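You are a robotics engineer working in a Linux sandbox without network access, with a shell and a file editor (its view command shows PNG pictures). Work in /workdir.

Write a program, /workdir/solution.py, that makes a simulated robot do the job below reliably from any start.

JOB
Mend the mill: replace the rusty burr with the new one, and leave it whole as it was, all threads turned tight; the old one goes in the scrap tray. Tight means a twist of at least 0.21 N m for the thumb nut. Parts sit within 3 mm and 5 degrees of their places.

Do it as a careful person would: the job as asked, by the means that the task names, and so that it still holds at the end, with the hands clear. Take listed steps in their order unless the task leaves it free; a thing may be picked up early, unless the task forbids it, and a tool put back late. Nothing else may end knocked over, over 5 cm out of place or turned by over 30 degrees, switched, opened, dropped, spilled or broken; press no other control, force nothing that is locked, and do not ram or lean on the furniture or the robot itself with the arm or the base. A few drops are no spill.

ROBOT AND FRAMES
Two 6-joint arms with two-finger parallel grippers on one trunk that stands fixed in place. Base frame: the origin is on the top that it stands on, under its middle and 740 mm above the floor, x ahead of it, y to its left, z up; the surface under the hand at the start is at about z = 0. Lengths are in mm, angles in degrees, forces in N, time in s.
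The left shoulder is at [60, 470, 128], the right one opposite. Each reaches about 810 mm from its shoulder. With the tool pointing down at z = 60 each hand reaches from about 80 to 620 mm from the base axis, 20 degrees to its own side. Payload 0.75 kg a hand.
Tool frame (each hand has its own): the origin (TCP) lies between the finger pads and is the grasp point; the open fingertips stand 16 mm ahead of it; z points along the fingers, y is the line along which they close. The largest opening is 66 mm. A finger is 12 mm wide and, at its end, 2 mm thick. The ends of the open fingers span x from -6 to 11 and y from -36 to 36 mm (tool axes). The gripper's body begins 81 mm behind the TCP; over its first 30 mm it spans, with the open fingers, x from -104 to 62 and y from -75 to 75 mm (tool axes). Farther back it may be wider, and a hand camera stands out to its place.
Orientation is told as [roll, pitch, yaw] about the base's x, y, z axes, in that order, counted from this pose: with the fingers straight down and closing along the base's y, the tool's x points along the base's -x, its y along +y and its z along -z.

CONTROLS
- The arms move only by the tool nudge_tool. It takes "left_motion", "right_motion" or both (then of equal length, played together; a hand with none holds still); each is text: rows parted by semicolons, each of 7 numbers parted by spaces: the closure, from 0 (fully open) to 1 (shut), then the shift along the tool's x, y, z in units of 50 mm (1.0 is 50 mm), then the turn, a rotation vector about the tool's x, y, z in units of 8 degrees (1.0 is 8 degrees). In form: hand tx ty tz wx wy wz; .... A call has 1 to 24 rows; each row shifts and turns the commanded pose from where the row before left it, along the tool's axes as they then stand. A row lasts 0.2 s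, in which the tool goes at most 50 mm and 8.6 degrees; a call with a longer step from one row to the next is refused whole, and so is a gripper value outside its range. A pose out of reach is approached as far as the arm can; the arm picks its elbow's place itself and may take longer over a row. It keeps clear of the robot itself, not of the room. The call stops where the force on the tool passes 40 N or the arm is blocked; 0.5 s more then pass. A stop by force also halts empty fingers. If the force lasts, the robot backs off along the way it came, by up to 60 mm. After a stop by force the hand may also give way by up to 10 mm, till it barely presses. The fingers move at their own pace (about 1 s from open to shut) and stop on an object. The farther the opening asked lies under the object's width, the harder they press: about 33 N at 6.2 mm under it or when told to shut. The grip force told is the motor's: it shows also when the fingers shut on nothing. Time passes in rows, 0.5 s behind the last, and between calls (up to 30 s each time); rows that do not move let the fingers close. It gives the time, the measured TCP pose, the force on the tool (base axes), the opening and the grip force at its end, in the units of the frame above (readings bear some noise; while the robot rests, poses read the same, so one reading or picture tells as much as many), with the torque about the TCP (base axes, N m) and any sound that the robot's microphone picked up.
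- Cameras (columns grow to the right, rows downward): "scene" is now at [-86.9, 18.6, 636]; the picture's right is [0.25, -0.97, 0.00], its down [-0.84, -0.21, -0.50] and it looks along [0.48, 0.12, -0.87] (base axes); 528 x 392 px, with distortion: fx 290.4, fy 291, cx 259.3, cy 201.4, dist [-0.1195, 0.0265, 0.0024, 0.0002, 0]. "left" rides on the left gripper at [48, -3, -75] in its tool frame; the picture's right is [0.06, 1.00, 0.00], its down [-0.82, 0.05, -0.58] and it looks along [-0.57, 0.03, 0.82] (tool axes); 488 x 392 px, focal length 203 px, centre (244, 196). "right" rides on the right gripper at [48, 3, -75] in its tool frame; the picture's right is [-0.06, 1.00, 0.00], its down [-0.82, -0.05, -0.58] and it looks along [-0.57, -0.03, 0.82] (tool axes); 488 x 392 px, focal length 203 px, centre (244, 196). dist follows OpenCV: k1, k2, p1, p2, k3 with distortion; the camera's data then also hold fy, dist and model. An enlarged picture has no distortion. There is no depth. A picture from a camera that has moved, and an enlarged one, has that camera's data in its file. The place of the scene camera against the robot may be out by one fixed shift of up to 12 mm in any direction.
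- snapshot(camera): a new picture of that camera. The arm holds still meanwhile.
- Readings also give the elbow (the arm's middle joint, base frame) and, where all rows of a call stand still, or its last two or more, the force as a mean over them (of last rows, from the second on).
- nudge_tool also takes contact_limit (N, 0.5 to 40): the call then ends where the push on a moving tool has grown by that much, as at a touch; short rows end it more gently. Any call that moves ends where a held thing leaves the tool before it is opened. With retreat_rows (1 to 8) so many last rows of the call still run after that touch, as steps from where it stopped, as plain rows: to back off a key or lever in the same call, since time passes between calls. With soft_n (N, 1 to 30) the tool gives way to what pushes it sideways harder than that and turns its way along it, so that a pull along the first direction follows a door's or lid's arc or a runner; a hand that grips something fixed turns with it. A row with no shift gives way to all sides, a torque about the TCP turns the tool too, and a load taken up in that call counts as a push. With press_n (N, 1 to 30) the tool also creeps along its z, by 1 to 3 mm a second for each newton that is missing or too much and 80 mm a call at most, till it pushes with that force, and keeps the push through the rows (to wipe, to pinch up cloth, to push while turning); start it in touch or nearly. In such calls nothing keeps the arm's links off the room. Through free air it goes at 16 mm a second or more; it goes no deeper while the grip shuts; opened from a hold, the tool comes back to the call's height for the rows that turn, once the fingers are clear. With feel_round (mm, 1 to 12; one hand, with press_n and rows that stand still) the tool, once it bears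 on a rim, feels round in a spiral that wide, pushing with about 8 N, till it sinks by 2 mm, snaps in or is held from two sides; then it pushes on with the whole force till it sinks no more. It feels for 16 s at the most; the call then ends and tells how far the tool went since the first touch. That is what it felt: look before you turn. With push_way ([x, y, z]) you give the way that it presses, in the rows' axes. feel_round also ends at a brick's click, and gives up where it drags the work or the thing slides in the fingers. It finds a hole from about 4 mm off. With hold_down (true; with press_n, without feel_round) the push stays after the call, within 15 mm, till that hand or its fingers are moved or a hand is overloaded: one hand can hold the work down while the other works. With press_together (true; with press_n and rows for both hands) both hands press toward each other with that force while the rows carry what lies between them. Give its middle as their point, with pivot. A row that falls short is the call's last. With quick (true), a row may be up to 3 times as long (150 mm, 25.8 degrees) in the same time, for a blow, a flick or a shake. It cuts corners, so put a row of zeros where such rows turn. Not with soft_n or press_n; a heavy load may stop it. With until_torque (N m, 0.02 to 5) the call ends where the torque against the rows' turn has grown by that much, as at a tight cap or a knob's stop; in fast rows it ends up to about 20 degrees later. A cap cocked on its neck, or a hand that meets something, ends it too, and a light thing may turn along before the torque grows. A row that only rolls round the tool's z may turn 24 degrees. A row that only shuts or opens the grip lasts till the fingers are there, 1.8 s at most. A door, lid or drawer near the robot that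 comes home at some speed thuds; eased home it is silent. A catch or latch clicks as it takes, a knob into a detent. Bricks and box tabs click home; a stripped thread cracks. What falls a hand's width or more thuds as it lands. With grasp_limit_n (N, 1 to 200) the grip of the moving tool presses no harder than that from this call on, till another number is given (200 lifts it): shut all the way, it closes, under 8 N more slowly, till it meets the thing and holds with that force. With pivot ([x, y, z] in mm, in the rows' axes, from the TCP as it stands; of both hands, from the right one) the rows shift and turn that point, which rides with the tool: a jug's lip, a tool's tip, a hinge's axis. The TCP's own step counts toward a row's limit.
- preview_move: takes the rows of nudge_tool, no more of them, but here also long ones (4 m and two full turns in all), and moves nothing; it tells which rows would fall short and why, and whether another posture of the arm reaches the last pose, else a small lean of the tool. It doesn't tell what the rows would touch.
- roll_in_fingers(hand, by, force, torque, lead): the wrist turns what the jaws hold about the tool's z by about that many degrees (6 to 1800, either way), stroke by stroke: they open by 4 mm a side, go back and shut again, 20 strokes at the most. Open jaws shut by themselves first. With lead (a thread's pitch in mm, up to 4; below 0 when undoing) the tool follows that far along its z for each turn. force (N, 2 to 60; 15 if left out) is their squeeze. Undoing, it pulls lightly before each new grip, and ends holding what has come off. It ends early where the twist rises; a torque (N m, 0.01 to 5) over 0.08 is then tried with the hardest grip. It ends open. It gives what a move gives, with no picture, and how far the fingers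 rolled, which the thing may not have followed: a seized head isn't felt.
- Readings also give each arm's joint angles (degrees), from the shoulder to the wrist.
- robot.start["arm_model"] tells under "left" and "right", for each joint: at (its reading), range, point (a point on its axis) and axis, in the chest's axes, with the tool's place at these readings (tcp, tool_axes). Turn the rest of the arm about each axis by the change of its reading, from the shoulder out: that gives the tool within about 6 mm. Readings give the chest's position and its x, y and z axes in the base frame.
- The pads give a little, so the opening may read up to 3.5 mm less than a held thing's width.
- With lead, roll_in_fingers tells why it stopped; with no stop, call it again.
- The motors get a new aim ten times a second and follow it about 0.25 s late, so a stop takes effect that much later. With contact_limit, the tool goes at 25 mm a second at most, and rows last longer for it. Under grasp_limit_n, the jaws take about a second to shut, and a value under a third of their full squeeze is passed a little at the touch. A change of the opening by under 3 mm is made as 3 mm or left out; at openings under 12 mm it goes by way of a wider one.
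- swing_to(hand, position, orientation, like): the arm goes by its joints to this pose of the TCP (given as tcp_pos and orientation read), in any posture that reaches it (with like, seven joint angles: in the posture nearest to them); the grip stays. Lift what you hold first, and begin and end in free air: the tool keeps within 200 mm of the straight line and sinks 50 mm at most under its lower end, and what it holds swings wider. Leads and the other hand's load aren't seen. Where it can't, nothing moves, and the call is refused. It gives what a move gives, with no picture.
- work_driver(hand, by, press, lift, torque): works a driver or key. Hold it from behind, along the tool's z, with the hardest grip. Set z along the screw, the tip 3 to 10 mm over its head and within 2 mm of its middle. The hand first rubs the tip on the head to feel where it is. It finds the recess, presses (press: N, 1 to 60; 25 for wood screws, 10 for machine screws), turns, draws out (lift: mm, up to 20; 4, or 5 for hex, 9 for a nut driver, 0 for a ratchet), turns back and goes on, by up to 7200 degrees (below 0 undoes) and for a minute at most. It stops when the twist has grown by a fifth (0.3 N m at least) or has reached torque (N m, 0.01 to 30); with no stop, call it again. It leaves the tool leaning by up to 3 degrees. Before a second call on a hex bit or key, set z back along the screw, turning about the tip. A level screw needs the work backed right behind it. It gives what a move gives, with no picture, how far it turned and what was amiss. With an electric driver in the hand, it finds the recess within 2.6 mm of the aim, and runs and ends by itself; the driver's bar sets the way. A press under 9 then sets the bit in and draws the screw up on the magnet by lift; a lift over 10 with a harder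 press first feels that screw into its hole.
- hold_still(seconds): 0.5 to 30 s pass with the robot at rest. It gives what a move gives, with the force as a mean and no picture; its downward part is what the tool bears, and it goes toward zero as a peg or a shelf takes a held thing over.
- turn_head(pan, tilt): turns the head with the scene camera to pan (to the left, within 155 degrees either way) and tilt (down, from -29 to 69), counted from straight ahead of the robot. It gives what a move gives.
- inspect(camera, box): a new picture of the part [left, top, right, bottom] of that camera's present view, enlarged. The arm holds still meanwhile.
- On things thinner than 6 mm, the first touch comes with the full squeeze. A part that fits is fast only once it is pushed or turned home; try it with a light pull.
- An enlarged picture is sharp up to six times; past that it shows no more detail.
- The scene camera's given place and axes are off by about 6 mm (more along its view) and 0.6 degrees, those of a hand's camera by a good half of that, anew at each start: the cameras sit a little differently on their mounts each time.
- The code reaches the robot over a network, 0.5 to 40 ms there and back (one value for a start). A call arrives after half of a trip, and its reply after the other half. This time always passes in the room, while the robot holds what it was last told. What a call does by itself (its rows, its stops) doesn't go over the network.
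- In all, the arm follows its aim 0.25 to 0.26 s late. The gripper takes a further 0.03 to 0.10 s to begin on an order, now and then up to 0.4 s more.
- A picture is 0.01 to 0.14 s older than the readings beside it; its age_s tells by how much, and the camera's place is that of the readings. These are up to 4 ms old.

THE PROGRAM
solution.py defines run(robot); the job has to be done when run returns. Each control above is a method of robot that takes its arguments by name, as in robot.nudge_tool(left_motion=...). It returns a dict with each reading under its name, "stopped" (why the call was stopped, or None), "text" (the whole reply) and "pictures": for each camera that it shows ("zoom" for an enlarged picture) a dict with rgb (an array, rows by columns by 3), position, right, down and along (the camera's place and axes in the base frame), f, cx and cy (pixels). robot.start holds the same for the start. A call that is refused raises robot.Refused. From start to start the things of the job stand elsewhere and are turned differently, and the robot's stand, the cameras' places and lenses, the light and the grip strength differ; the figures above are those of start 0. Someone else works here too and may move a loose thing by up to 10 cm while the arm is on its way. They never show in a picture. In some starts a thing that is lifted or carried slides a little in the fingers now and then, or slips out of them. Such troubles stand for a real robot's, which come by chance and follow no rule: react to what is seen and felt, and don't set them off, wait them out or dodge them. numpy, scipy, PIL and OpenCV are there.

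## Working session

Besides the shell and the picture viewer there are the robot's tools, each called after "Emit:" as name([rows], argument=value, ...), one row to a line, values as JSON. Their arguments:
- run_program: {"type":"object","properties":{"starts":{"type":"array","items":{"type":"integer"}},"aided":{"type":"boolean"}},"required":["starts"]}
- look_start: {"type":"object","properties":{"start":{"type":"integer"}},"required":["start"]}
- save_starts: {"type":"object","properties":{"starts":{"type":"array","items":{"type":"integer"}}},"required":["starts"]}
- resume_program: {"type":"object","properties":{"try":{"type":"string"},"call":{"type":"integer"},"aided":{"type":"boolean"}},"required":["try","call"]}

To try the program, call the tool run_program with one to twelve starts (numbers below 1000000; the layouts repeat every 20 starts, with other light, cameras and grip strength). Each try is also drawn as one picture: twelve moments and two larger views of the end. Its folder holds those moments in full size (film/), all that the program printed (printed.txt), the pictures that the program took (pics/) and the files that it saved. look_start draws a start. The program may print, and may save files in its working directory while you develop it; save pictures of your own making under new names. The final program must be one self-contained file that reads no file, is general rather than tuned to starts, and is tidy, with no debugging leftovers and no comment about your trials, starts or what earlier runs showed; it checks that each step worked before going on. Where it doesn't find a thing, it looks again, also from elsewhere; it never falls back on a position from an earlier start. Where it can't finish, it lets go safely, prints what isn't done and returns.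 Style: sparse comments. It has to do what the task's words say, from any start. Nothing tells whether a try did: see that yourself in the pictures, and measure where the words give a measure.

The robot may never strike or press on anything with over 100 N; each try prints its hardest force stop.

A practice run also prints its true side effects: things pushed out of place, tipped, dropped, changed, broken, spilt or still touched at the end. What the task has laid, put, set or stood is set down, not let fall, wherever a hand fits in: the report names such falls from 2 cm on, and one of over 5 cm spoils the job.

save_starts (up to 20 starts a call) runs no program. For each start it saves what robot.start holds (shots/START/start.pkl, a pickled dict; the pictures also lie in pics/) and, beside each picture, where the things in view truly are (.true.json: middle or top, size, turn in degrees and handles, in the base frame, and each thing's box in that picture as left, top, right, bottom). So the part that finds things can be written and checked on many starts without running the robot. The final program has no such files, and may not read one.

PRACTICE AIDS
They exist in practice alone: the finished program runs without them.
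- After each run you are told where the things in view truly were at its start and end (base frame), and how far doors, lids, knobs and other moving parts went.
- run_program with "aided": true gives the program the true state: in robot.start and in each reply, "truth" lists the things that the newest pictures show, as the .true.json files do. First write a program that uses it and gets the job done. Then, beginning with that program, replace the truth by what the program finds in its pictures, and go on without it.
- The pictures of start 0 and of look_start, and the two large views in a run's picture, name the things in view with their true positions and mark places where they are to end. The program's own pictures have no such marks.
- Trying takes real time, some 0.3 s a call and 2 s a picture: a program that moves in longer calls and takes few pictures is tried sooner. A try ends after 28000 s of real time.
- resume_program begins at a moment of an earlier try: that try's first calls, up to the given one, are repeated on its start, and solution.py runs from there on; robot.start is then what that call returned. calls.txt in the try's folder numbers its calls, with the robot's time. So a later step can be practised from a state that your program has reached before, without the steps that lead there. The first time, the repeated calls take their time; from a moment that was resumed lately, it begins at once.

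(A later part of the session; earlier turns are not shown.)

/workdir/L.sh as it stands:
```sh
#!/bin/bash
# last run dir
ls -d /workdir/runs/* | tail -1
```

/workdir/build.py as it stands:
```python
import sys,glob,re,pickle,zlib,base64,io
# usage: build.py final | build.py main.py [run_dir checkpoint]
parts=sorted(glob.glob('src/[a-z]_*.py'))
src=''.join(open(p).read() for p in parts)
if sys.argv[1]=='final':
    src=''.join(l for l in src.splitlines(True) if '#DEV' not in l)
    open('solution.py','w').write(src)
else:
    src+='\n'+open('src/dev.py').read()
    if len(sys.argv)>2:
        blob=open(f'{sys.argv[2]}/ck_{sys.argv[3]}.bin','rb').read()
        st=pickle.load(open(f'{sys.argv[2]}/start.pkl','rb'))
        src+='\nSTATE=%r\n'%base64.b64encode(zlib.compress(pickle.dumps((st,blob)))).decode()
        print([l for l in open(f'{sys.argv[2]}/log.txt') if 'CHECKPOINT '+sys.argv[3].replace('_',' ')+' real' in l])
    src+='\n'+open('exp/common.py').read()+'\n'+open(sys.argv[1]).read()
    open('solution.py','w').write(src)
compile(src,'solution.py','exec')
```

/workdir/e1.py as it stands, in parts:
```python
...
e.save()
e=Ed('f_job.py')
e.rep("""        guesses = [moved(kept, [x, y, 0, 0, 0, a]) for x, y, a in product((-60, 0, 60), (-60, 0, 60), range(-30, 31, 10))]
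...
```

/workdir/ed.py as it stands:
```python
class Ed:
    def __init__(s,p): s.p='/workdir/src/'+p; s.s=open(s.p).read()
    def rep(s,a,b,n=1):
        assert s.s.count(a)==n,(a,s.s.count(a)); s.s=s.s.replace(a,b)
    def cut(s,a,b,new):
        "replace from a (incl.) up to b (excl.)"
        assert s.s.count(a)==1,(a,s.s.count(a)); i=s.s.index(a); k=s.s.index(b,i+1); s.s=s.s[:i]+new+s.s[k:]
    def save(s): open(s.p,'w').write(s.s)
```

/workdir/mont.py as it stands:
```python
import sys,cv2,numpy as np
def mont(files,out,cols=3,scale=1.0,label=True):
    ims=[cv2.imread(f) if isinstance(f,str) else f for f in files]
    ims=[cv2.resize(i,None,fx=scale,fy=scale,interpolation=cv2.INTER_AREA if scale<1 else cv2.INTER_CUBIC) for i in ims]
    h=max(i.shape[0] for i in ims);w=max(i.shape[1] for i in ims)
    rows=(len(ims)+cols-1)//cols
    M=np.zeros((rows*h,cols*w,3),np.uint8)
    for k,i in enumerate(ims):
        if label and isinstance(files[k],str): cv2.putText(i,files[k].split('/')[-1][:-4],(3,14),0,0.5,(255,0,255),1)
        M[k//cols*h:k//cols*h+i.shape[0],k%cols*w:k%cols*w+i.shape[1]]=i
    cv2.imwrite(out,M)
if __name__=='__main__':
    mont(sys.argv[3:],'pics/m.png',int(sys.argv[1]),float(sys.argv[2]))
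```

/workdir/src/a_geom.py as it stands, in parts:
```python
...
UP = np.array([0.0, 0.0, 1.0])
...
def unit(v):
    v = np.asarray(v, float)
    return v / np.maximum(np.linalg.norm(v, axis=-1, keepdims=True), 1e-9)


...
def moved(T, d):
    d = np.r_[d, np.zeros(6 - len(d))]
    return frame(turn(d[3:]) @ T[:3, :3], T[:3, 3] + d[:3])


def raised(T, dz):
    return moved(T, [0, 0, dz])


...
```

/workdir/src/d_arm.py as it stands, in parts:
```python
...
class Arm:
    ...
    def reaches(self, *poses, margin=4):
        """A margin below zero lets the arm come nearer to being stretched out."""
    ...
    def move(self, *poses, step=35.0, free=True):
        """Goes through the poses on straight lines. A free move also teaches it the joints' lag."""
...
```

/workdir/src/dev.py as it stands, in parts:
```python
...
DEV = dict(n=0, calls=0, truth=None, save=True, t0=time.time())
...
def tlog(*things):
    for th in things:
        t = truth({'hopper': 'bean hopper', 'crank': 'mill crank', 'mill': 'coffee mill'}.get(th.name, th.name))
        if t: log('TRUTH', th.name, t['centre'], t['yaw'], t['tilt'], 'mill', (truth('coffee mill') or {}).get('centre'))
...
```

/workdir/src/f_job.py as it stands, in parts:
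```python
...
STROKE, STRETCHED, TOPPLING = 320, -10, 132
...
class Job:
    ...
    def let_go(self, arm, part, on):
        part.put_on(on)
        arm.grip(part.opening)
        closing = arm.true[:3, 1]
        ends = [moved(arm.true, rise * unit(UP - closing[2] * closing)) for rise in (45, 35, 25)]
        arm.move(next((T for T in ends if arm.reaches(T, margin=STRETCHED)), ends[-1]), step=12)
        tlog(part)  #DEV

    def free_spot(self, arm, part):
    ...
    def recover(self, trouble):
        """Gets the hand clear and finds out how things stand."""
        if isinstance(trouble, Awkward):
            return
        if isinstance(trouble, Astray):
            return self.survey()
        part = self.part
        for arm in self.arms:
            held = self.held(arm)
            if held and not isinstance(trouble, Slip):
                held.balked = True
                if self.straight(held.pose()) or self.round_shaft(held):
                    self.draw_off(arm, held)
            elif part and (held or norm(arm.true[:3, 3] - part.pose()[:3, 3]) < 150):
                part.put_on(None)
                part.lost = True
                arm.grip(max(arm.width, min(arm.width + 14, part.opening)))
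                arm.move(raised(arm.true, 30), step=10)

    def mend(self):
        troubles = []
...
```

```bash
cd /workdir && cat src/d_arm.py; cat src/dev.py; cat mkp.sh; cat P.sh
```

```text
# ---------------------------------------------------------------- arms

WRIST = 200.0


class Chain:
    """Kinematics of one arm, from the model that the robot gives."""

    def __init__(self, start, hand):
        model = start['arm_model'][hand]
        chest = frame(np.array(start['chest axes'], float).T, start['chest position'])
        self.used = [i for i, axis in enumerate(model['axis']) if np.any(axis)]
        self.at, self.range, point, axis = (np.array(model[k], float)[self.used]
                                            for k in ('at', 'range', 'point', 'axis'))
        # The left arm is a mirror image of the right; its joints are counted like the right one's.
        self.sense = np.where([True, False, False, True, False, True], np.sign(axis[0, 2]), 1)
        self.at, self.range = self.at * self.sense, np.sort(self.range * self.sense[:, None])
        self.point, self.axis = apply(chest, point), unit(axis * self.sense[:, None]) @ chest[:3, :3].T
        axes = Rotation.from_matrix(np.array(model['tool_axes'], float).T).as_matrix()
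        self.home = chest @ frame(axes, model['tcp'])

    def forward(self, q):
        """The tool's pose, its Jacobian and the joints' places."""
        T, joints = np.eye(4), []
        for R, axis, point in zip(turn(self.axis * (q - self.at)[:, None]), self.axis, self.point):
            joints.append((T[:3, :3] @ axis, apply(T, point)))
            T = T @ frame(R, point - R @ point)
        T = T @ self.home
        axis, point = np.array(joints).transpose(1, 0, 2)
        return T, np.c_[np.radians(np.cross(axis, T[:3, 3] - point)), axis].T, point

    def inverse(self, goal, q):
        weight = np.array([1, 1, 1, 4, 4, 4.0])
        for _ in range(40):
            T, J, _ = self.forward(q)
            miss, J = gap(T, goal) * weight, J * weight[:, None]
            if np.abs(miss).max() < 0.01:
                return q
            step = np.linalg.solve(J.T @ J + 0.02 * np.eye(6), J.T @ miss)
            q = q + step * min(1, 20 / np.abs(step).max())
        return None


class Arm:
    """One arm. Poses given to it are true poses; it allows for its joints' offsets, sag and friction."""

    def __init__(self, robot, hand):
        self.robot, self.hand = robot, hand
        self.chain = Chain(robot.start, hand)
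        self.shoulder = self.chain.point[1]
        self.offsets, self.base, self.closure, self.views = np.zeros(6), np.eye(4), 0.0, []
        self.lag = np.c_[np.zeros(6), [0.15, 0.42, 0.42, 0.15, 0.25, 0.15]]
        self.doubt = np.tile(np.diag([0.7, 0.08]) ** 2, (6, 1, 1))
        self.fingers = Thing('fingers', None, np.eye(4), self)
        self.update(robot.start)
        self.rest()
        self.begin_descent()
        self.view = Picture(robot.start['pictures'][hand])
        self.mount = inv(self.read) @ self.view.T

    def update(self, reply):
        self.state = {k: v for k, v in reply.items() if k != 'pictures'}
        R = Rotation.from_euler('xyz', reply[self.hand + '_orientation'], degrees=True).as_matrix()
        self.read = frame(R @ DOWN, reply[self.hand + '_tcp_pos'])
        q = np.array(reply[self.hand + '_joint angles'], float)[self.chain.used] * self.chain.sense
        exact = self.chain.inverse(self.read, q)
        self.q = q if exact is None else exact
        self.true = self.base @ self.chain.forward(self.q + self.offsets)[0]
        self.width = reply[self.hand + '_gripper_width']
        self.fingers.shape = finger_bulk(self.width)
        self.force = np.array(reply[self.hand + '_contact_force'])
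        self.twist = float(np.array(reply[self.hand + '_ft_torque']) @ self.read[:3, 2])
        show(self)  #DEV

    def pose(self):
        return self.true

    def rest(self):
        """After a call that chose its own end, the command stands where the arm is."""
        self.aim, self.goal, self.side = self.read, self.true, np.zeros(6)

    def azimuth(self, p):
        return bearing(p[:2] - self.shoulder[:2])

    def outward(self, T):
        """How far T would have to go to be well away from the arm's base."""
        out = np.r_[T[:2, 3] - self.shoulder[:2], 0]
        return max(0.0, 180 - norm(out)) * unit(out)

    def joints_for(self, T, near=None):
        """Joint readings at which the tool is truly at T, or None."""
        T = inv(self.base) @ T
        if near is None:
            near = np.array([self.azimuth(apply(T, [0, 0, -200])), 0, 90, 0, 80, 0])
            near[5] = wrap(near[0] - bearing(T[:3, 1]) + 90)
        q = self.chain.inverse(T, near + self.offsets)
        return None if q is None else q - self.offsets

    def reaches(self, *poses, margin=4):
        """A margin below zero lets the arm come nearer to being stretched out."""
        low = np.maximum(self.chain.range[:, 0] + max(margin, 1), np.array([-180, -180, 22, -85, 8, -180]) + margin)
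        high = self.chain.range[:, 1] - max(margin, 1)
        for T in poses:
            q = self.joints_for(T)
            if q is None or (q < low).any() or (q > high).any() or q[3] > 85:
                return False
        return True

    def forearm(self, T):
        joints = apply(self.base, self.chain.forward(self.joints_for(T) + self.offsets)[2])
        return np.linspace(joints[2], joints[4], 14)

    def row(self, start, end):
        step = inv(start) @ end
        return ' '.join('%.5f' % v for v in (self.closure, *step[:3, 3] / 50, *rotvec(step[:3, :3]) / 8))

    def clears_body(self, *poses):
        """Asks whether the way through the poses keeps clear of the robot itself, with some room to spare."""
        poses = [moved(T, -5 * unit(self.outward(T))) for T in poses]
        if not self.reaches(*poses, margin=0):
            return False
        aims = [self.aim] + [self.chain.forward(self.joints_for(T))[0] for T in poses]
        rows = '; '.join(map(self.row, aims, aims[1:]))
        return 'would meet' not in self.robot.preview_move(**{self.hand + '_motion': rows})['text']

    def send(self, aims, **options):
        """Plays a row for each commanded pose; tells whether all of them were played."""
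        rows = []
        for T in aims:
            start, d = self.aim, gap(self.aim, T)
            rolled = norm(np.cross(d[3:], T[:3, 2])) < 0.01
            n = int(max(norm(d[:3]) / 49, norm(d[3:]) / (24.01 if rolled else 8.5))) + 1
            for k in range(n):
                last, self.aim = self.aim, moved(start, d * (k + 1) / n)
                rows.append(self.row(last, self.aim))
        for first in range(0, len(rows), 24):
            text = '; '.join(rows[first:first + 24])
            try:
                self.update(self.robot.nudge_tool(**{self.hand + '_motion': text}, **options))
            except self.robot.Refused as refusal:
                self.rest()
                raise Trouble('a move was refused: %s' % refusal)
            if self.state['stopped']:
                self.rest()
                return False
            if 'out of reach' in self.state['text']:
                self.rest()
                self.aim = self.chain.forward(self.q + self.lag[:, 0])[0]
                self.doubt[:, 0, 0] += 0.5 ** 2
                raise Short('the %s arm fell short' % self.hand)
        return True

    def move(self, *poses, step=35.0, free=True):
        """Goes through the poses on straight lines. A free move also teaches it the joints' lag."""
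        aims, last, q, side = [], self.true, self.q, self.side
        for end in poses:
            d = gap(last, end)
            rows = max(norm(d[:3]) / step, norm(d[3:]) / min(5.5, 1 + step / 4))
            n = int(np.ceil(1.5 * rows)) if rows > 1 else 1
            for t in np.arange(1, n + 1) / n:
                ahead = self.joints_for(moved(last, d * t * t * (3 - 2 * t)), q)
                if ahead is None:
                    raise Trouble('a pose is out of reach')
                side, q = np.where(np.abs(ahead - q) > 0.015, np.sign(ahead - q), side), ahead
                aims.append(self.chain.forward(q + self.lag[:, 0] + self.lag[:, 1] * side)[0])
            last = end
        self.goal, self.side = last, side
        self.doubt[:, 0, 0] += 0.03 ** 2 + (0.01 * np.abs(q - self.q).max()) ** 2
        if not self.send(aims + aims[-1:]):
            raise (Slip if 'left the tool' in self.state['stopped'] else Trouble)(self.state['stopped'])
        log('   miss', self.miss(), 'lag', self.lag.T.ravel(), free)  #DEV
        if norm(self.miss()) > 19:
            self.doubt[:, 0, 0] += 0.5 ** 2
            raise Trouble('the %s arm did not get there' % self.hand)
        for lag, doubt, way, short in zip(self.lag, self.doubt, side, q - self.q) if free else ():
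            h = np.array([1, way])
            gain = doubt @ h / (h @ doubt @ h + 0.07 ** 2)
            lag[:] = np.clip(lag + gain * short, [-3, 0.03], [3, 0.9])
            doubt -= np.outer(gain, h @ doubt)
        if norm(self.miss()) > 9:
            self.doubt[:, 0, 0] += 0.5 ** 2

    def miss(self):
        return gap(self.goal, self.true)

    def arrived(self, within):
        miss = self.miss()
        return max(norm(miss[:2]), abs(miss[2]) / 2, norm(miss[3:])) < within

    def settle(self, T, within=0.8, tries=4, step=10.0):
        """Moves to T and trims till the tool rests that near to it."""
        for _ in range(tries):
            self.move(T, step=step)
            if self.arrived(within):
                break

    def swung(self, T, d):
        """T with the tool shifted sideways by the wrist alone, which has less friction than the arm."""
        shift = T[:3, :3].T @ np.r_[d, -(d @ T[:2, 2]) / min(T[2, 2], -0.5)] * np.degrees(1) / WRIST
        return jog(T, np.array([0, 0, 0, -shift[1], shift[0], 0]), -WRIST)

    def begin_descent(self):
        self.trim, self.slack = np.zeros(2), None

    def sink(self, T, centre=False):
        """One step of a steady descent. Returns how far the tool is held up beyond its usual lag."""
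        drop = self.goal[2, 3] - T[2, 3]
        self.move(self.swung(T, self.trim), step=6, free=False)
        short = self.miss()[2]
        self.slack = np.clip(short, 1, 3.5) if self.slack is None else min(short, self.slack + 0.08 * abs(drop))
        if centre and short - self.slack < 1:
            self.trim = np.clip(self.trim - 0.7 * gap(T, self.true)[:2], -2.5, 2.5)
        return short - self.slack

    def stir(self, radius, rock):
        """Feels round in a spiral. Returns how far the tool is then still held up."""
        T, t = self.goal, np.arange(1, 23) / 22
        circle = np.c_[np.cos(19 * t), np.sin(19 * t)] * radius * (0.25 + 0.75 * t[:, None])
        poses = [self.swung(T, d) @ upright(yaw=a) for d, a in zip(circle, rock * np.sin(28 * t))]
        self.move(*poses, T, step=10, free=False)
        return self.miss()[2] - self.slack

    def roll(self, by, advance=0.0, rate=23.9, **options):
        """Turns about the tool's z while it goes on along it."""
        n, start = int(np.ceil(abs(by) / rate)), self.aim
        self.goal = self.goal @ upright(0, 0, advance, by)
        return self.send([start @ upright(0, 0, advance * t, by * t) for t in np.arange(1, n + 1) / n], **options)

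    def square_up(self):
        """A stop by torque leaves the command turned from where the tool was read; the freed wrist shows how far."""
        self.aim = self.aim @ upright(yaw=rotvec((inv(self.aim) @ self.read)[:3, :3])[2])

    def grip(self, width, **options):
        self.closure = float(np.clip(1 - width / 66, 0, 1))
        self.send([self.aim] * 2, **options)

    def feel(self):
        self.update(self.robot.hold_still(seconds=0.5))
        return self.twist

    def look(self, at=None, zoom=1.0):
        T = self.view.T = self.true @ self.mount
        if at is None:
            return Picture(self.robot.snapshot(camera=self.hand)['pictures'][self.hand], T, self.view.white)
        reply = self.robot.inspect(camera=self.hand, box=self.view.box_round(at, zoom))
        return Picture(reply['pictures']['zoom'], T, self.view.white)

    def find_mount(self):
        """Measures where the camera sits from the dark fingers against the light table."""
        pic = self.look(apply(self.true, [0, 0, 0]), 2)
        grey = pic.img.max(2, keepdims=True)
        dark = np.percentile(grey, 15)
        pic.img = np.repeat(np.clip(grey, dark + 35, dark + 150), 3, 2)
        tips, along = Thing('fingertips', finger_edges(self.width), self.true), pic.T[:3, 2]
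        best = (0.0, self.true)
        for depth in range(-12, 13, 3):
            tips.T = moved(self.true, depth * along)
            shift, _ = pic.best_shift(pic.outline([tips]), 35)
            tips.T = moved(tips.T, pic.T[:3, :2] @ shift * 98 / pic.f)
            fit([pic], {tips: [4, 4, 4, 0.3, 0.3, 0.3]}, [tips], widths=(5, 3, 2, 1.2))
            best = max(best, (share(tips), tips.T), key=lambda b: b[0])
        tips.T = best[1]
        note('mount', [pic], [tips], best[0], (inv(best[1]) @ pic.T)[:3, 3])  #DEV
        if best[0] > 0.78:
            self.mount = inv(best[1]) @ pic.T
        return best[0] > 0.78

    def learn(self, seen, information, anchor, height):
        """Adds a view of the anchor, seen at another pose than its own, and fits the joints' offsets anew."""
        known = np.linalg.inv(np.linalg.inv(information) + np.diag([0.5, 0.5, 0.5, 0.15, 0.15, 0.2]) ** 2)
        self.views.append((self.q, inv(self.true) @ seen, np.linalg.cholesky(known).T))
        pivot = upright(z=height)

        def base(v):
            return upright(*anchor[:2, 3] + v[6:8], v[8]) @ upright(yaw=v[9]) @ upright(*-anchor[:2, 3])

        def misses(v):
            out = [v / [1.2, 0.6, 0.8, 2.5, 2, 3, 12, 12, 1.0, 2]]
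            for q, relative, weight in self.views:
                T = base(v) @ self.chain.forward(q + v[:6])[0] @ relative
                out.append(weight @ gap(np.eye(4), inv(anchor @ pivot) @ T @ pivot))
            return np.concatenate(out)

        v = least_squares(misses, np.zeros(10), loss='soft_l1', f_scale=3).x
        self.offsets, self.base = v[:6], base(v)
        self.update(self.state)
        self.goal = self.true
        log('learn', self.hand, v, misses(v)[10:].round(1))  #DEV


class Head:
    """The scene camera."""

    def __init__(self, robot):
        self.robot, self.error = robot, np.eye(4)
        self.view = Picture(robot.start['pictures']['scene'])

    def look(self, at=None, zoom=1.0):
        if at is None:
            pic = self.view = Picture(self.robot.snapshot(camera='scene')['pictures']['scene'])
        else:
            reply = self.robot.inspect(camera='scene', box=self.view.box_round(at, zoom))
            pic = Picture(reply['pictures']['zoom'], None, self.view.white)
        pic.T = self.error @ pic.T
        return pic
import pickle, base64, time, zlib
np.set_printoptions(precision=2, suppress=True, linewidth=220)
DEV = dict(n=0, calls=0, truth=None, save=True, t0=time.time())
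def log(*a):
    with open('log.txt', 'a') as f:
        f.write('[%d] ' % DEV['calls'] + ' '.join(('%.2f' % x) if isinstance(x, (float, np.floating)) else str(x) for x in a) + '\n')
def show(arm):
    r, h = arm.state, arm.hand
    log('   .', h[0], r['time_s'], arm.true[:3, 3], np.array(r[h + '_orientation']), 'F', arm.force, 'tw %.2f' % arm.twist, 'w', arm.width, r[h + '_gripper_force'], *[l[:230] for l in r['text'].split('\n') if l and not l.startswith(('left_', 'right_', 'chest', 'head', 'time', 'left joints', 'right joints'))])
def overlay(pic, things, others=()):
    im = pic.rgb[:, :, ::-1].copy()
    if things:
        for row in pic.outline(things, others):
            u, v = np.round(row[4:6]).astype(int)
            im[v:v + 2, u:u + 2] = [(255, 0, 255), (0, 255, 0), (255, 255, 0), (0, 0, 255), (255, 0, 0), (0, 128, 255), (255, 255, 255), (128, 0, 255)][int(row[0]) % 8]
    return im
def note(tag, pics, things, *a, others=()):
    DEV['n'] += 1
    log('NOTE', DEV['n'], tag, *a)
    if not DEV['save']: return
    for k, pic in enumerate(pics):
        cv2.imwrite('n%03d_%d_%s.jpg' % (DEV['n'], k, tag.replace(' ', '_')), overlay(pic, things, others))
    rec = dict(tag=tag, pics=[dict(jpg=cv2.imencode('.jpg', p.rgb, [1, 96])[1], f=p.f, c=p.c, T=p.T, white=p.white) for p in pics], things=[(t.name, t.pose()) for t in things], others=[(t.name, t.pose()) for t in others],
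               width=[(t.on.width, t.pose()) for t in others if t.name == 'fingers'], truth=DEV['truth'])
    pickle.dump(rec, open('n%03d.pkl' % DEV['n'], 'wb'))
def truth(name):
    for t in DEV['truth'] or []:
        if t['name'] == name: return t
def tlog(*things):
    for th in things:
        t = truth({'hopper': 'bean hopper', 'crank': 'mill crank', 'mill': 'coffee mill'}.get(th.name, th.name))
        if t: log('TRUTH', th.name, t['centre'], t['yaw'], t['tilt'], 'mill', (truth('coffee mill') or {}).get('centre'))
class Spy:
    def __init__(s, robot, start=None):
        s.robot, s.start, s.Refused = robot, start or robot.start, robot.Refused
        DEV['truth'] = robot.start.get('truth')
    def __getattr__(s, name):
        def call(**kw):
            r = getattr(s.robot, name)(**kw)
            DEV['calls'] += 1
            if r.get('truth'): DEV['truth'] = r['truth']
            return r
        return call
class Pk(pickle.Pickler):
    def persistent_id(s, o):
        if isinstance(o, Spy): return 'robot'
        if isinstance(o, tuple) and len(o) == 3 and o[0] is Trouble: return 'failures'
        if isinstance(o, type) and o.__name__ in globals() and globals()[o.__name__] is o: return 'cls ' + o.__name__
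        if o is ANY_YAW: return 'cls ANY_YAW'
        if isinstance(o, Shape):
            for k, v in globals().items():
                if v is o: return 'cls ' + k
def checkpoint(job, tag):
    import io
    for v in [a.view for a in job.arms] + [job.head.view]: v.maps = {}; v.img = None
    m = job.map
    if m is not None: m.hue = m.colour = m.light = None; m.xy = m.xy.astype(np.float32)
    b = io.BytesIO(); Pk(b).dump((job, DEV['calls'], DEV['n']))
    open('ck_%s.bin' % tag.replace(' ', '_'), 'wb').write(zlib.compress(b.getvalue(), 1))
    if DEV.get('start') is None:
        DEV['start'] = 1; pickle.dump(job.robot.start, open('start.pkl', 'wb'))
    log('CHECKPOINT', tag, 'real %.0f' % (time.time() - DEV['t0']))
def restore(robot):
    import io
    start, blob = pickle.loads(zlib.decompress(base64.b64decode(STATE)))
    spy = Spy(robot, start)
    class U(pickle.Unpickler):
        def persistent_load(s, pid): return spy if pid == 'robot' else (Trouble, robot.Refused, ValueError) if pid == 'failures' else globals()[pid[4:]]
    job, DEV['calls'], DEV['n'] = U(io.BytesIO(zlib.decompress(blob))).load()
    for v in [a.view for a in job.arms] + [job.head.view]: v.white = white_of(v.rgb.reshape(-1, 3).astype(np.float32))
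    job.failures = Trouble, robot.Refused, ValueError
    for p, q in zip(job.parts, make_parts()):
        p.holds, p.knob = q.holds, q.knob
        for k, v in vars(q).items(): p.__dict__.setdefault(k, v)
    return job
#!/bin/bash
(echo "PLAN=$3"; cat exp/p2_t.py) > exp/p2.py; python3 build.py exp/p2.py $1 $2
#!/bin/bash
d=${1:-$(./L.sh)}; grep -v '    \. \|   miss \|CHECKP\|leaflet\|NOTE [0-9]* mill \|learn\|mount\| sight \|TRUTH mill\|\] held\|tighten\|Slip dropped\|\] down\|bears' $d/log.txt | awk '/TROUBLE/{t=1;print;next} t&&/TRUTH/{next} {t=0;print}' | sed 's/\s\+/ /g; s/\[ /[/g; s/ \]/]/g; s/ mill \[.*//; s/\[(.*//; s/NOTE //; s/thumb //; s/\([0-9]\.[0-9]\)[0-9]\([] ]\)\(.*\]\)/\1\2\3/2' | awk '/recognise/{s=$0; sub(/ \[[-0-9].*/,"",s); n=split(s,a," "); if (a[n]<0.45){low++; next}} {if(low) print "   (" low " low)"; low=0; print}' | cut -c1-${2:-110}
```

```bash
cd /workdir && cat > /tmp/e.py <<'E'
from ed import Ed
e=Ed('f_job.py')
e.rep("""        closing = arm.true[:3, 1]
        ends = [moved(arm.true, rise * unit(UP - closing[2] * closing)) for rise in (45, 35, 25)]
        arm.move(next((T for T in ends if arm.reaches(T, margin=STRETCHED)), ends[-1]), step=12)
        tlog(part)  #DEV
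""","""        self.withdraw(arm, (45, 35, 25))
        tlog(part)  #DEV

    def withdraw(self, arm, rises):
        \"\"\"Raises the open hand in the plane of its fingers, by the first of the rises that the arm can do.\"\"\"
        closing = arm.true[:3, 1]
        ends = [moved(arm.true, rise * unit(UP - closing[2] * closing)) for rise in rises]
        arm.move(next((T for T in ends if arm.reaches(T, margin=STRETCHED)), ends[-1]), step=12)
""")
e.rep("""                arm.move(raised(arm.true, 30), step=10)

    def mend""","""                self.withdraw(arm, (30, 20, 10, 0))

    def mend""")
e.save()
E
python3 /tmp/e.py; cat exp/p2_t.py; ./P.sh runs/071_start1514 | tail -20; ls runs/070_start1514/ck_*
```

```text
def run(robot):
    j=restore(robot); todo=list(PLAN); _step=Job.step; st=dict(n=0,last=next((p for p in j.parts if p.on is None and p.handled and PLAN and p.name==PLAN[0][0]),None))
    def step(s):
        held=[p for p in j.parts if p.on in j.arms]; st['n']+=1
        if held and not held[0].balked and st['last'] is held[0]:
            log('RESULT ok',held[0].name,st['n']); st['last']=None
        if held and not held[0].balked and todo and todo[0][0]==held[0].name:
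            part=j.part=held[0]; arm=part.on; _,r,a,z,lean,yaw=todo.pop(0); d=np.array([np.cos(np.radians(a)),np.sin(np.radians(a)),0])
            H=j.stance(arm,part,j.mill.T@upright(z=part.seat),inv(part.T),part.yaws,25)
            j.travel(arm,j.overhead(arm,raised(H,TIP+14-part.seat))); j.sight(arm,TIP)
            for k in (1,.5,0,-.5,-1):
                T=moved(j.on_axis(part,z)@part.T@upright(yaw=yaw*k),np.r_[r*d,k*lean*np.cross(UP,d)])@inv(part.T)
                if arm.reaches(T,margin=STRETCHED): break
            if z<TIP: arm.settle(j.on_axis(part,TIP+6),1.5,2); arm.move(j.on_axis(part,z),step=10)
            arm.move(T,step=10); arm.grip(min(66,part.width+30)); arm.feel()
            log('DROPPED',part.name,r,a,z,lean,yaw); st['n']=0; st['last']=part
            raise Slip('dropped %d'%len(todo))
        if (not todo and st['last'] is None) or st['n']>14: log('END',st['n']); return False
        if not held and todo and st['last'] is None: st['last']=next(p for p in j.parts if p.name==todo[0][0]); st['n']=0
        if not held and st['last'] is not None and st['last'].on is None and not any(p.lost for p in j.parts):
            p=st['last']; j.part=p; p.balked=False; arm,grip,p.balked=j.choose(p,j.mill.T@upright(z=p.seat)); j.calibrate(arm); j.take(arm,p,grip); return True
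        return _step(s)
    Job.step=step
    j.mend(); j.finish()
[181] DROPPED nut 25 90 215 10 0
[181] TRUTH rusty burr [204.0, -19.0, 111.0] -122.00 0
[181] TRUTH new burr [258.0, 172.0, 23.0] 141.00 0
[181] TRUTH ring burr [204.0, -19.0, 110.0] -123.00 0
[181] TRUTH hopper [204.0, -19.0, 145.0] -122.00 0
[181] TRUTH crank [181.0, -55.0, 193.0] -122.00 5
[181] TRUTH nut [195.0, 3.0, 140.0] 116.00 23
[182] TROUBLE Trouble a pose is out of reach nut
[183] TROUBLE Trouble a pose is out of reach nut
[184] TROUBLE Trouble a pose is out of reach nut
runs/070_start1514/ck_step120.bin
runs/070_start1514/ck_step153.bin
runs/070_start1514/ck_step167.bin
runs/070_start1514/ck_step174.bin
runs/070_start1514/ck_step178.bin
runs/070_start1514/ck_step191.bin
runs/070_start1514/ck_step213.bin
runs/070_start1514/ck_step227.bin
runs/070_start1514/ck_step248.bin
runs/070_start1514/ck_step263.bin
runs/070_start1514/ck_step285.bin
runs/070_start1514/ck_step298.bin
runs/070_start1514/ck_step319.bin
runs/070_start1514/ck_step333.bin
runs/070_start1514/ck_step358.bin
```

```bash
cd /workdir && ./mkp.sh runs/070_start1514 step174 "[('thumb nut',25,90,215,10,0),('thumb nut',22,200,215,10,0),('thumb nut',20,300,212,20,0)]" && tail -30 solution.py | head -5 | cut -c1-200
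```

```text
['[174] CHECKPOINT step174 real 270\n']
    return job

STATE='eJyEvQdco9eZ7+/dFDseT6PDMAwwBRhASCBRRBEdhOi9g3pBNEl0JJoqavTe2zSmMmM7jhM7iePYKU52k002de8m2d20vdvy/2T33rs39znnvK+YibP7n8+Tk6NX5y16Jc73/T3lePyTi6+fewn/0y9EOl7W6rp7eqSShVLHJ3XSQd1C/Q///KWXdMpOaZuWG
```

Emit:
resume_program(try="070_start1514", call=174, aided=true)

```text
start 1514: the program ran to its end; ended at 757 s after 265 calls; force stops 0; side effects: none; picture: runs/072_start1514/film.png
truly, at the start (base frame, mm): coffee mill middle [204.0, -19.0, 99.0], turned -122.0 degrees; new burr middle [258.0, 172.0, 23.0], turned 141.0 degrees; ring burr middle [204.0, -19.0, 110.0], turned -122.0 degrees; bean hopper middle [204.0, -19.0, 145.0], turned -122.0 degrees; mill crank middle [182.0, -55.0, 196.0], turned -122.0 degrees; thumb nut middle [204.0, -19.0, 196.0], turned -122.0 degrees; rusty burr middle [204.0, -19.0, 111.0], turned -122.0 degrees; mill scrap top [279.0, -213.0, 4.0], turned -83.0 degrees; scrap tray middle [279.0, -213.0, 12.0], turned -83.0 degrees; coffee mill leaflet middle [516.0, -20.0, 133.0], turned -70.0 degrees; spare part board middle [260.0, 197.0, 5.0], turned -114.0 degrees
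truly, at the end (base frame, mm): coffee mill middle [204.0, -19.0, 99.0], turned -122.0 degrees; new burr middle [258.0, 172.0, 23.0], turned 141.0 degrees; ring burr middle [204.0, -19.0, 110.0], turned -122.0 degrees; bean hopper middle [204.0, -20.0, 145.0], turned -123.0 degrees; mill crank middle [70.0, -190.0, 18.0], turned 79.0 degrees; thumb nut middle [211.0, -39.0, 138.0], turned -123.0 degrees; rusty burr middle [204.0, -19.0, 111.0], turned -122.0 degrees; mill scrap top [279.0, -213.0, 4.0], turned -83.0 degrees; small yellow t-shirt middle [298.0, -611.0, 32.0], its own corners (two of the hem, then the upper outer ends) [[219.0, -615.0, 1.0], [291.0, -607.0, 1.0], [347.0, -709.0, 1.0], [244.0, -534.0, 1.0]], the middle of its top edge [382.0, -633.0, 5.0], 21% lying open; scrap tray middle [279.0, -213.0, 12.0], turned -83.0 degrees; spare part board middle [260.0, 197.0, 5.0], turned -114.0 degrees
dropped 2
the thumb nut needs another grip
the thumb nut needs another grip
dropped 1
dropped 0
the thumb nut needs another grip
the thumb nut needs another grip
the thumb nut needs another grip
the thumb nut needs another grip
Not done: the new burr is not in its place; the ring burr is not in its place; the hopper is not in its place; the crank is not in its place; the thumb nut is not in its place; the thumb nut is not tight; the rusty burr is not seen in the scrap tray
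```

```bash
cd /workdir && ./P.sh runs/072_start1514 130 | head -90
```

```text
[181] DROPPED nut 25 90 215 10 0
[181] TRUTH rusty burr [204.0, -19.0, 111.0] -122.00 0
[181] TRUTH new burr [258.0, 172.0, 23.0] 141.00 0
[181] TRUTH ring burr [204.0, -19.0, 110.0] -122.00 0
[181] TRUTH hopper [204.0, -17.0, 145.0] -122.00 0
[181] TRUTH crank [181.0, -55.0, 193.0] -122.00 5
[181] TRUTH nut [205.0, -1.0, 138.0] -76.00 179
[186] 36 inspect nut 0.40 0.36 [1.02 -1.14 186.9 -1.15 1.88 0.] True
[186] TRUTH nut [205.0, -1.0, 138.0] -76.00 179
   (2 low)
[196] 42 recognise nut 0.55 [215.25 7.82 130.51] 1.37 
[208] TRUTH crank [181.0, -56.0, 193.0] -122.00 5
[228] TRUTH crank [70.0, -190.0, 18.0] 79.00 0
[233] 46 askew nut 0.70 [-14.4 -8.29 124.71 0.22 0.12 121.33] 0.21
[233] TROUBLE Awkward the nut needs another grip thumb nut
[236] 48 askew nut 0.60 [-14.22 -8.18 126.78 -1.22 -2.01 121.3] 1.94
[239] 50 askew nut 0.69 [-13.27 -7.92 124.7 -2.98 -3.97 121.25] 4.09
[241] touch nut 1.50 [0.7 3.3 10.] [1.7 -0.25 0.13 0.13 -0.28 0.14]
[243] TRUTH nut [205.0, -1.0, 138.0] -76.00 179
[259] TRUTH nut [356.0, -359.0, 8.0] 46.00 180
[262] 51 locate nut 0.71 [370.08 -349.05 -4.31] 0.19
[262] 52 locate nut 0.71 [370.03 -349.06 16.65] 179.80
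[262] TROUBLE Awkward the nut needs another grip thumb nut
[266] 53 locate nut 0.72 [370.91 -348.4 16.68] 179.62
[266] 54 locate nut 0.72 [371.1 -348.44 -4.25] 0.70
[270] TRUTH nut [356.0, -359.0, 8.0] 46.00 180
[286] TRUTH nut [373.0, -349.0, 13.0] 170.00 90
[292] 56 recognise nut 0.79 [379.45 -343.87 15.15] 89.77 
[296] 57 locate nut 0.77 [385.63 -346.14 13.62] 90.10
[296] 58 locate nut 0.49 [389.04 -325.52 13.56] 90.05
[299] 59 locate nut 0.76 [385.65 -345.75 13.67] 89.94
[299] 60 locate nut 0.49 [389.14 -325.04 13.7] 90.04
[302] TRUTH nut [372.0, -349.0, 13.0] 170.00 90
[318] TRUTH nut [142.0, -281.0, 8.0] 105.00 0
[321] 61 locate nut 0.79 [156.52 -272.64 0.1] 0.37
[321] 62 locate nut 0.50 [156.42 -272.58 20.97] 179.90
[325] TRUTH nut [141.0, -282.0, 8.0] 105.00 0
[326] RESULT ok nut 14
[333] DROPPED nut 22 200 215 10 0
[333] TRUTH rusty burr [204.0, -19.0, 111.0] -122.00 0
[333] TRUTH new burr [258.0, 172.0, 23.0] 141.00 0
[333] TRUTH ring burr [204.0, -19.0, 110.0] -122.00 0
[333] TRUTH hopper [203.0, -18.0, 145.0] -122.00 0
[333] TRUTH crank [70.0, -190.0, 18.0] 79.00 0
[333] TRUTH nut [184.0, -25.0, 138.0] 1.00 0
[338] 65 inspect nut 0.35 0.32 [0.97 -0.15 187.19 1.87 0.06 0.] True
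[338] TRUTH nut [184.0, -25.0, 138.0] 1.00 0
[341] 67 recognise nut 0.81 [196.42 -16.54 130.75] 0.81 
[345] 69 askew nut 0.68 [15.88 -11.53 130.15 1.83 0.46 121.74] 1.55
[350] 72 askew nut 0.64 [15.54 -11.92 129.63 0.53 0.2 121.75] 0.46
[356] TRUTH nut [184.0, -25.0, 138.0] 1.00 0
[371] TRUTH nut [370.0, -345.0, 8.0] -180.00 0
[374] 73 locate nut 0.77 [384.42 -334.35 1.09] 0.26
[374] 74 locate nut 0.49 [384.31 -334.35 21.96] 179.37
[380] TRUTH nut [370.0, -344.0, 8.0] 180.00 0
[381] RESULT ok nut 5
[388] DROPPED nut 20 300 212 20 0
[388] TRUTH rusty burr [204.0, -19.0, 111.0] -122.00 0
[388] TRUTH new burr [258.0, 172.0, 23.0] 141.00 0
[388] TRUTH ring burr [204.0, -19.0, 110.0] -122.00 0
[388] TRUTH hopper [204.0, -20.0, 145.0] -123.00 0
[388] TRUTH crank [70.0, -190.0, 18.0] 79.00 0
[388] TRUTH nut [211.0, -39.0, 138.0] -123.00 0
[393] 77 inspect nut 0.36 0.31 [0.76 -0.21 187.2 0.73 0.5 0.] True
[393] TRUTH nut [211.0, -39.0, 138.0] -123.00 0
[396] 79 recognise nut 0.49 [226.88 -26.24 132.74] 20.96 
[399] 81 recognise nut 0.86 [219.28 -26.77 129.77] 17.44 
[404] 83 askew nut 0.72 [11.25 15.19 132.25 -0.19 0.01 91.1] 0.17
[404] TROUBLE Awkward the nut needs another grip thumb nut
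[408] 85 askew nut 0.83 [11.81 16. 131.38 -0.51 1.35 91.1] 1.30
[408] TROUBLE Awkward the nut needs another grip thumb nut
[430] 93 askew nut 0.75 [11.96 15.89 130.37 -0.11 0.21 91.1] 0.22
[430] TROUBLE Awkward the nut needs another grip thumb nut
[435] 95 askew nut 0.77 [10.89 15.25 130.15 -0.25 5.69 91.03] 5.11
[435] TROUBLE Awkward the nut needs another grip thumb nut
```

```bash
cd /workdir && ls runs/072_start1514/ck_* | tail -8; cat lib.py; cat src/b_shapes.py; sed -n 1,248p src/a_geom.py | grep -n "def \|class "
```

```text
runs/072_start1514/ck_step357.bin
runs/072_start1514/ck_step371.bin
runs/072_start1514/ck_step381.bin
runs/072_start1514/ck_step390.bin
runs/072_start1514/ck_step399.bin
runs/072_start1514/ck_step404.bin
runs/072_start1514/ck_step408.bin
runs/072_start1514/ck_step430.bin
import glob,pickle,cv2,numpy as np,os
_src=''.join(open(p).read() for p in sorted(glob.glob('/workdir/src/[a-z]_*.py')))
exec(compile(_src,'src','exec'))
exec(open('/workdir/src/dev.py').read())
def log(*a): print(*a)
from mont import mont
def load(run,n):
    if '/' not in str(run): run=glob.glob('/workdir/runs/%03d_*'%int(run))[0]
    r=pickle.load(open('%s/n%03d.pkl'%(run,n),'rb')); pics=[]
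    for p in r['pics']:
        T=p['T']; pic=Picture(dict(rgb=cv2.imdecode(p['jpg'],1),f=p['f'],cx=p['c'][0]+.5,cy=p['c'][1]+.5,right=T[:3,0],down=T[:3,1],along=T[:3,2],position=T[:3,3]),T); pics.append(pic)
    st=pickle.load(open(run+'/start.pkl','rb'))['pictures']
    for p,pic in zip(r['pics'],pics):
        cam='scene' if pic.w>500 else ['left','right'][int(np.argmin([norm(w[1][:3,3]-pic.T[:3,3]) for w in sorted(r['width'],key=lambda w:-w[1][1,3])]))]
        pic.white=p.get('white',white_of(st[cam]['rgb'].reshape(-1,3).astype(np.float32)))
    r['P']=pics; r['poses']=dict(r['things']+r['others'])
    r['fingers']=[Thing('fingers',finger_bulk(w[0]),w[1]) if isinstance(w,tuple) else Thing('fingers',finger_bulk(w),r['poses']['fingers']) for w in r['width']]
    return r
def bundle(build,x0,sig,widths=(4,2.5,1.5,1,1)):
    """build(x)-> list of (pics,things,others)"""
    names=list(x0); x=np.array([x0[n] for n in names],float); xs=x.copy(); prior=np.diag([sig[n]**-2. for n in names])
    def pts(x,masks=None):
        out=[];ms=[];k=0
        for pics,things,others in build(dict(zip(names,x))):
            for pic in pics:
                S=[]
                for t in things:
                    T=t.pose(); eye=apply(inv(T),pic.T[:3,3])
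                    if masks is None: sc=pic.f/max(norm(eye-[0,0,t.shape.mid]),60)
                    else: sc=masks[k][1]
                    E=t.shape.edges(eye,sc); P=apply(T,E[:,:3]); uv=pic.project(P)
                    if masks is None:
                        m=pic.inside(uv)
                        for o in list(things)+list(others):
                            Io=inv(o.pose()); m&=~o.shape.hides(apply(Io,pic.T[:3,3]),apply(Io,P))
                        ms.append((m,sc,uv))
                    else:
                        m=masks[k][0]
                        if len(m)!=len(uv): uv=masks[k][2]; E=np.zeros((len(m),6))
                    k+=1
                    al=unit(pic.project(apply(T,E[:,:3]+.1*E[:,3:]))-uv)
                    S.append(np.c_[np.zeros((len(uv),4)),uv,al[:,1],-al[:,0]][m])
                out.append((pic,np.vstack(S)))
        return out,ms
    for w in widths:
        V,ms=pts(x); S=np.vstack([s for _,s in V])
        met=[p.edges_across(s,int(3*w+2)) for p,s in V if len(s)]; at,st=(np.vstack([m[k] for m in met]) for k in (0,1))
        J=np.array([((np.vstack([s for _,s in pts(x+e,ms)[0]])[:,4:6]-S[:,4:6])*S[:,6:8]).sum(1) for e in 1e-4*np.eye(len(x))]).T/1e-4
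        J[np.abs(J)>200]=0
        d=np.zeros(len(at))
        for _ in range(6):
            like=st*np.exp(-.5*((at-d[:,None])/w)**2); tot=like.sum(1)+1e-9; W=J.T*tot/(tot+.15)/(4*w*w); H=W@J+prior
            step=np.linalg.solve(H,W@((like*at).sum(1)/tot-d)-prior@(x-xs)); x=x+step; d=d+J@step
    sd=np.sqrt(np.diag(np.linalg.inv(H)))
    print('match',like.max(1).mean())
    return dict(zip(names,x)),dict(zip(names,sd))
def posevars(x0,sig,name,spread):
    for k,s in enumerate(spread):
        if s: x0[name+'.%d'%k]=0; sig[name+'.%d'%k]=s
def posed(x,name,T,mid): return jog(T,np.array([x.get(name+'.%d'%k,0) for k in range(6)]),mid)
def box_lines(lo,hi):
    out=[]
    for ax in range(3):
        o=[k for k in range(3) if k!=ax]
        for a in (lo,hi):
            for b in (lo,hi):
                p=np.zeros(3);q=np.zeros(3);p[ax]=lo[ax];q[ax]=hi[ax];p[o[0]]=q[o[0]]=a[o[0]];p[o[1]]=q[o[1]]=b[o[1]]; out.append((p,q))
    return out
def ck(run,tag):
    import io
    if '/' not in str(run): run=glob.glob('/workdir/runs/%03d_*'%int(run))[0]
    class R: start=pickle.load(open(run+'/start.pkl','rb')); Refused=Exception
    class U(pickle.Unpickler):
        def persistent_load(s,pid): return R if pid=='robot' else (Trouble,ValueError) if pid=='failures' else globals()[pid[4:]]
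    job=U(io.BytesIO(zlib.decompress(open(run+'/ck_%s.bin'%tag,'rb').read()))).load()[0]
    for p,q in zip(job.parts,make_parts()):
        p.holds,p.knob=q.holds,q.knob
        for k,v in vars(q).items(): p.__dict__.setdefault(k,v)
    return job


def box_edges(box):
    return [(a, b) for step in (4, 2, 1) for k, (a, b) in enumerate(zip(corners(box), corners(box)[step:]))
            if not k & step]


HUB, BAR = ((-10.3, -10.3, 0), (10.3, 10.3, 10)), ((10.3, -5.9, 0), (88, 5.9, 5))
MILL = Shape(profile=[(31.5, 93), (31.5, 97), (29, 97), (29, 93), (12, 93), (12, 97), (5, 97)],
             boxes=[((-74, -74, 0), (74, 74, 9)), ((-57, -57, 0), (57, 57, 86)), ((-62, -62, 86), (62, 62, 92))],
             circles=[(31.5, 97), (31.5, 93), (29, 97), (29, 93), (12, 97)],
             rods=slab(75, 0, 10, 3) + slab(63, 85, 93, 3), mid=90)
SHAFT = Shape(profile=[(5, 97), (5, 178), (2.9, 178), (2.9, 197), (1.9, 198), (0, 198)],
              boxes=[((-3.3, -3.3, 178), (3.3, 3.3, 187.8))], circles=[(5, 178), (1.9, 198)],
              sides=[(5, 100, 5, 178), (2.85, 189, 2.85, 196.5)],
              lines=box_edges(((-3.5, -3.5, 178), (3.5, 3.5, 188))), mid=170)
BURR = Shape(profile=[(7.4, 0), (18.4, 0), (18.4, 14.5), (10.8, 28), (5.45, 28), (5.45, 2.1), (7.4, 0)],
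             circles=[(18.5, 0.2), (10.8, 28), (5.45, 28)], from_below=[(17.9, 0), (7.4, 0), (5.45, 2.1), (10.8, 28)],
             sides=[(18.4, 1, 18.4, 14), (18.4, 14.5, 10.8, 28)], mid=14)
RING = Shape(profile=[(21, 0), (27, 0), (27, 32), (25.5, 34), (15.3, 34), (15.3, 28), (21, 0)],
             circles=[(27, 32), (25.5, 34), (15.3, 34), (27, 0)], sides=[(27, 1, 27, 32)], mid=25)
HOPPER = Shape(profile=[(28, 8), (28, 0), (30.6, 0), (30.6, 8), (52, 37), (52, 51), (49, 51), (49, 37),
                        (30.5, 8.1), (19, 8.1)],
               circles=[(52, 51), (49, 51), (52, 37), (49, 37), (30.5, 8.1), (19, 8.1), (30.6, 0), (30.6, 8)],
               sides=[(52, 37, 52, 51), (30.6, 8, 52, 37), (30.6, 0, 30.6, 8)], mid=35)
CRANK = Shape(boxes=[HUB, BAR, ((73, -9, 12), (91, 9, 34))], circles=[(12.9, 31.6, 82.3)],
              lines=box_edges(HUB) + box_edges(BAR)[:4] + square(3.75, 10),
              sides=[(5.6, 6, 12.9, 20.3, 82.3), (12.9, 20.3, 12.9, 31.6, 82.3)], mid=5)
NUT = Shape(profile=[(4.4, 0), (8, 0), (8, 5), (13.9, 5), (13.9, 16), (3.2, 16), (3.2, 1.3), (4.4, 0)],
            circles=[(13.9, 16), (3.2, 16), (13.9, 5), (8, 0)],
            from_below=[(13.9, 16), (13.9, 5), (8, 0), (4.4, 0), (3.2, 1.3)],
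            sides=[(13.9, 5, 13.9, 16), (8, 0, 8, 5)], mid=12)
TRAY = Shape(boxes=[((-60, y, 0), (60, y + 2, 23)) for y in (-50, 48)]
             + [((x, -50, 0), (x + 2, 50, 23)) for x in (-60, 58)],
             lines=[((-48, y, 24), (48, y, 24)) for y in (-50, 50)] + [((x, -38, 24), (x, 38, 24)) for x in (-60, 60)],
             mid=24)
PAGE = [(0, -210, 0), (0, 210, 0), (134, 210, 265), (134, -210, 265)]
LEAFLET_OUTLINE = Shape(lines=list(zip(PAGE, PAGE[1:] + PAGE[:1])), mid=130)
LEAFLET = Shape(boxes=[((27 * k - 20, -220, 0), (195, 220, 53 * k + 53)) for k in range(5)])
MAST = Shape(profile=[(45, 0), (45, 700)])
ARM_BASE = Shape(profile=[(90, 0), (90, 170)],
                 boxes=[((-x, -y, 0), (x, y, 22)) for x, y in ((112, 50), (85, 85), (50, 112))])
HAND_BODY = np.array([*product((-104, -62, -20, 20, 62), (-75, -38, 0, 38, 75), (-81, -111)),
                      *product((-45, 0, 45), (-45, 0, 45), (-150, -200))], float)
14:class Trouble(Exception):
18:class Slip(Trouble):
22:class Stuck(Trouble):
26:class Awkward(Trouble):
30:class Short(Trouble):
34:class Astray(Trouble):
40:def frame(R=None, p=(0, 0, 0)):
48:def inv(T):
52:def apply(T, P):
56:def turn(v):
60:def rotvec(R):
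64:def unit(v):
69:def norm(v):
73:def wrap(angle):
77:def bearing(v):
81:def upright(x=0.0, y=0.0, z=0.0, yaw=0.0):
85:def tilt(T):
89:def hand_at(p, yaw, pitch=0.0):
94:def gap(A, B):
99:def moved(T, d):
104:def raised(T, dz):
108:def erect(T, height=0.0):
113:def jog(T, d, height=0.0):
119:class Shape:
122:    def __init__(self, profile=(), boxes=(), circles=(), sides=(), lines=(), rods=(), mid=0.0, from_below=()):
127:    def edges(self, eye, scale):
131:        def line(a, b):
155:    def hides(self, eye, P):
181:    def distance(self, P):
190:    def skin(self):
195:    def extent(self, T):
202:def corners(box):
206:def lattice(box):
210:def slab(half, z0, z1, r):
220:def square(half, z, half_y=None):
225:def finger_edges(width):
234:def finger_bulk(width):
242:def finger_room(P, width):
```

```bash
cd /workdir && python3 mont.py 3 1 runs/072_start1514/n083_1* runs/072_start1514/n085_1* runs/072_start1514/n093_1* && sed -n '/^def finger_bulk/,/^HAND_BODY/p' src/a_geom.py src/b_shapes.py | head -5
```

```text
def finger_bulk(width):
    boxes, y = [], width / 2 - 0.8
    for x0, x1, thick, z0, z1 in ((-5, 11.5, 7.5, 6, 16), (-9, 13.5, 13, -4, 6), (-13, 15, 18, -15, -4),
                                  (-21, 19, 28, -35, -15), (-32, 24, 50, -70, -35)):
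        boxes += [((x0, y, z0), (x1, y + thick, z1)), ((x0, -y - thick, z0), (x1, -y, z1))]
```

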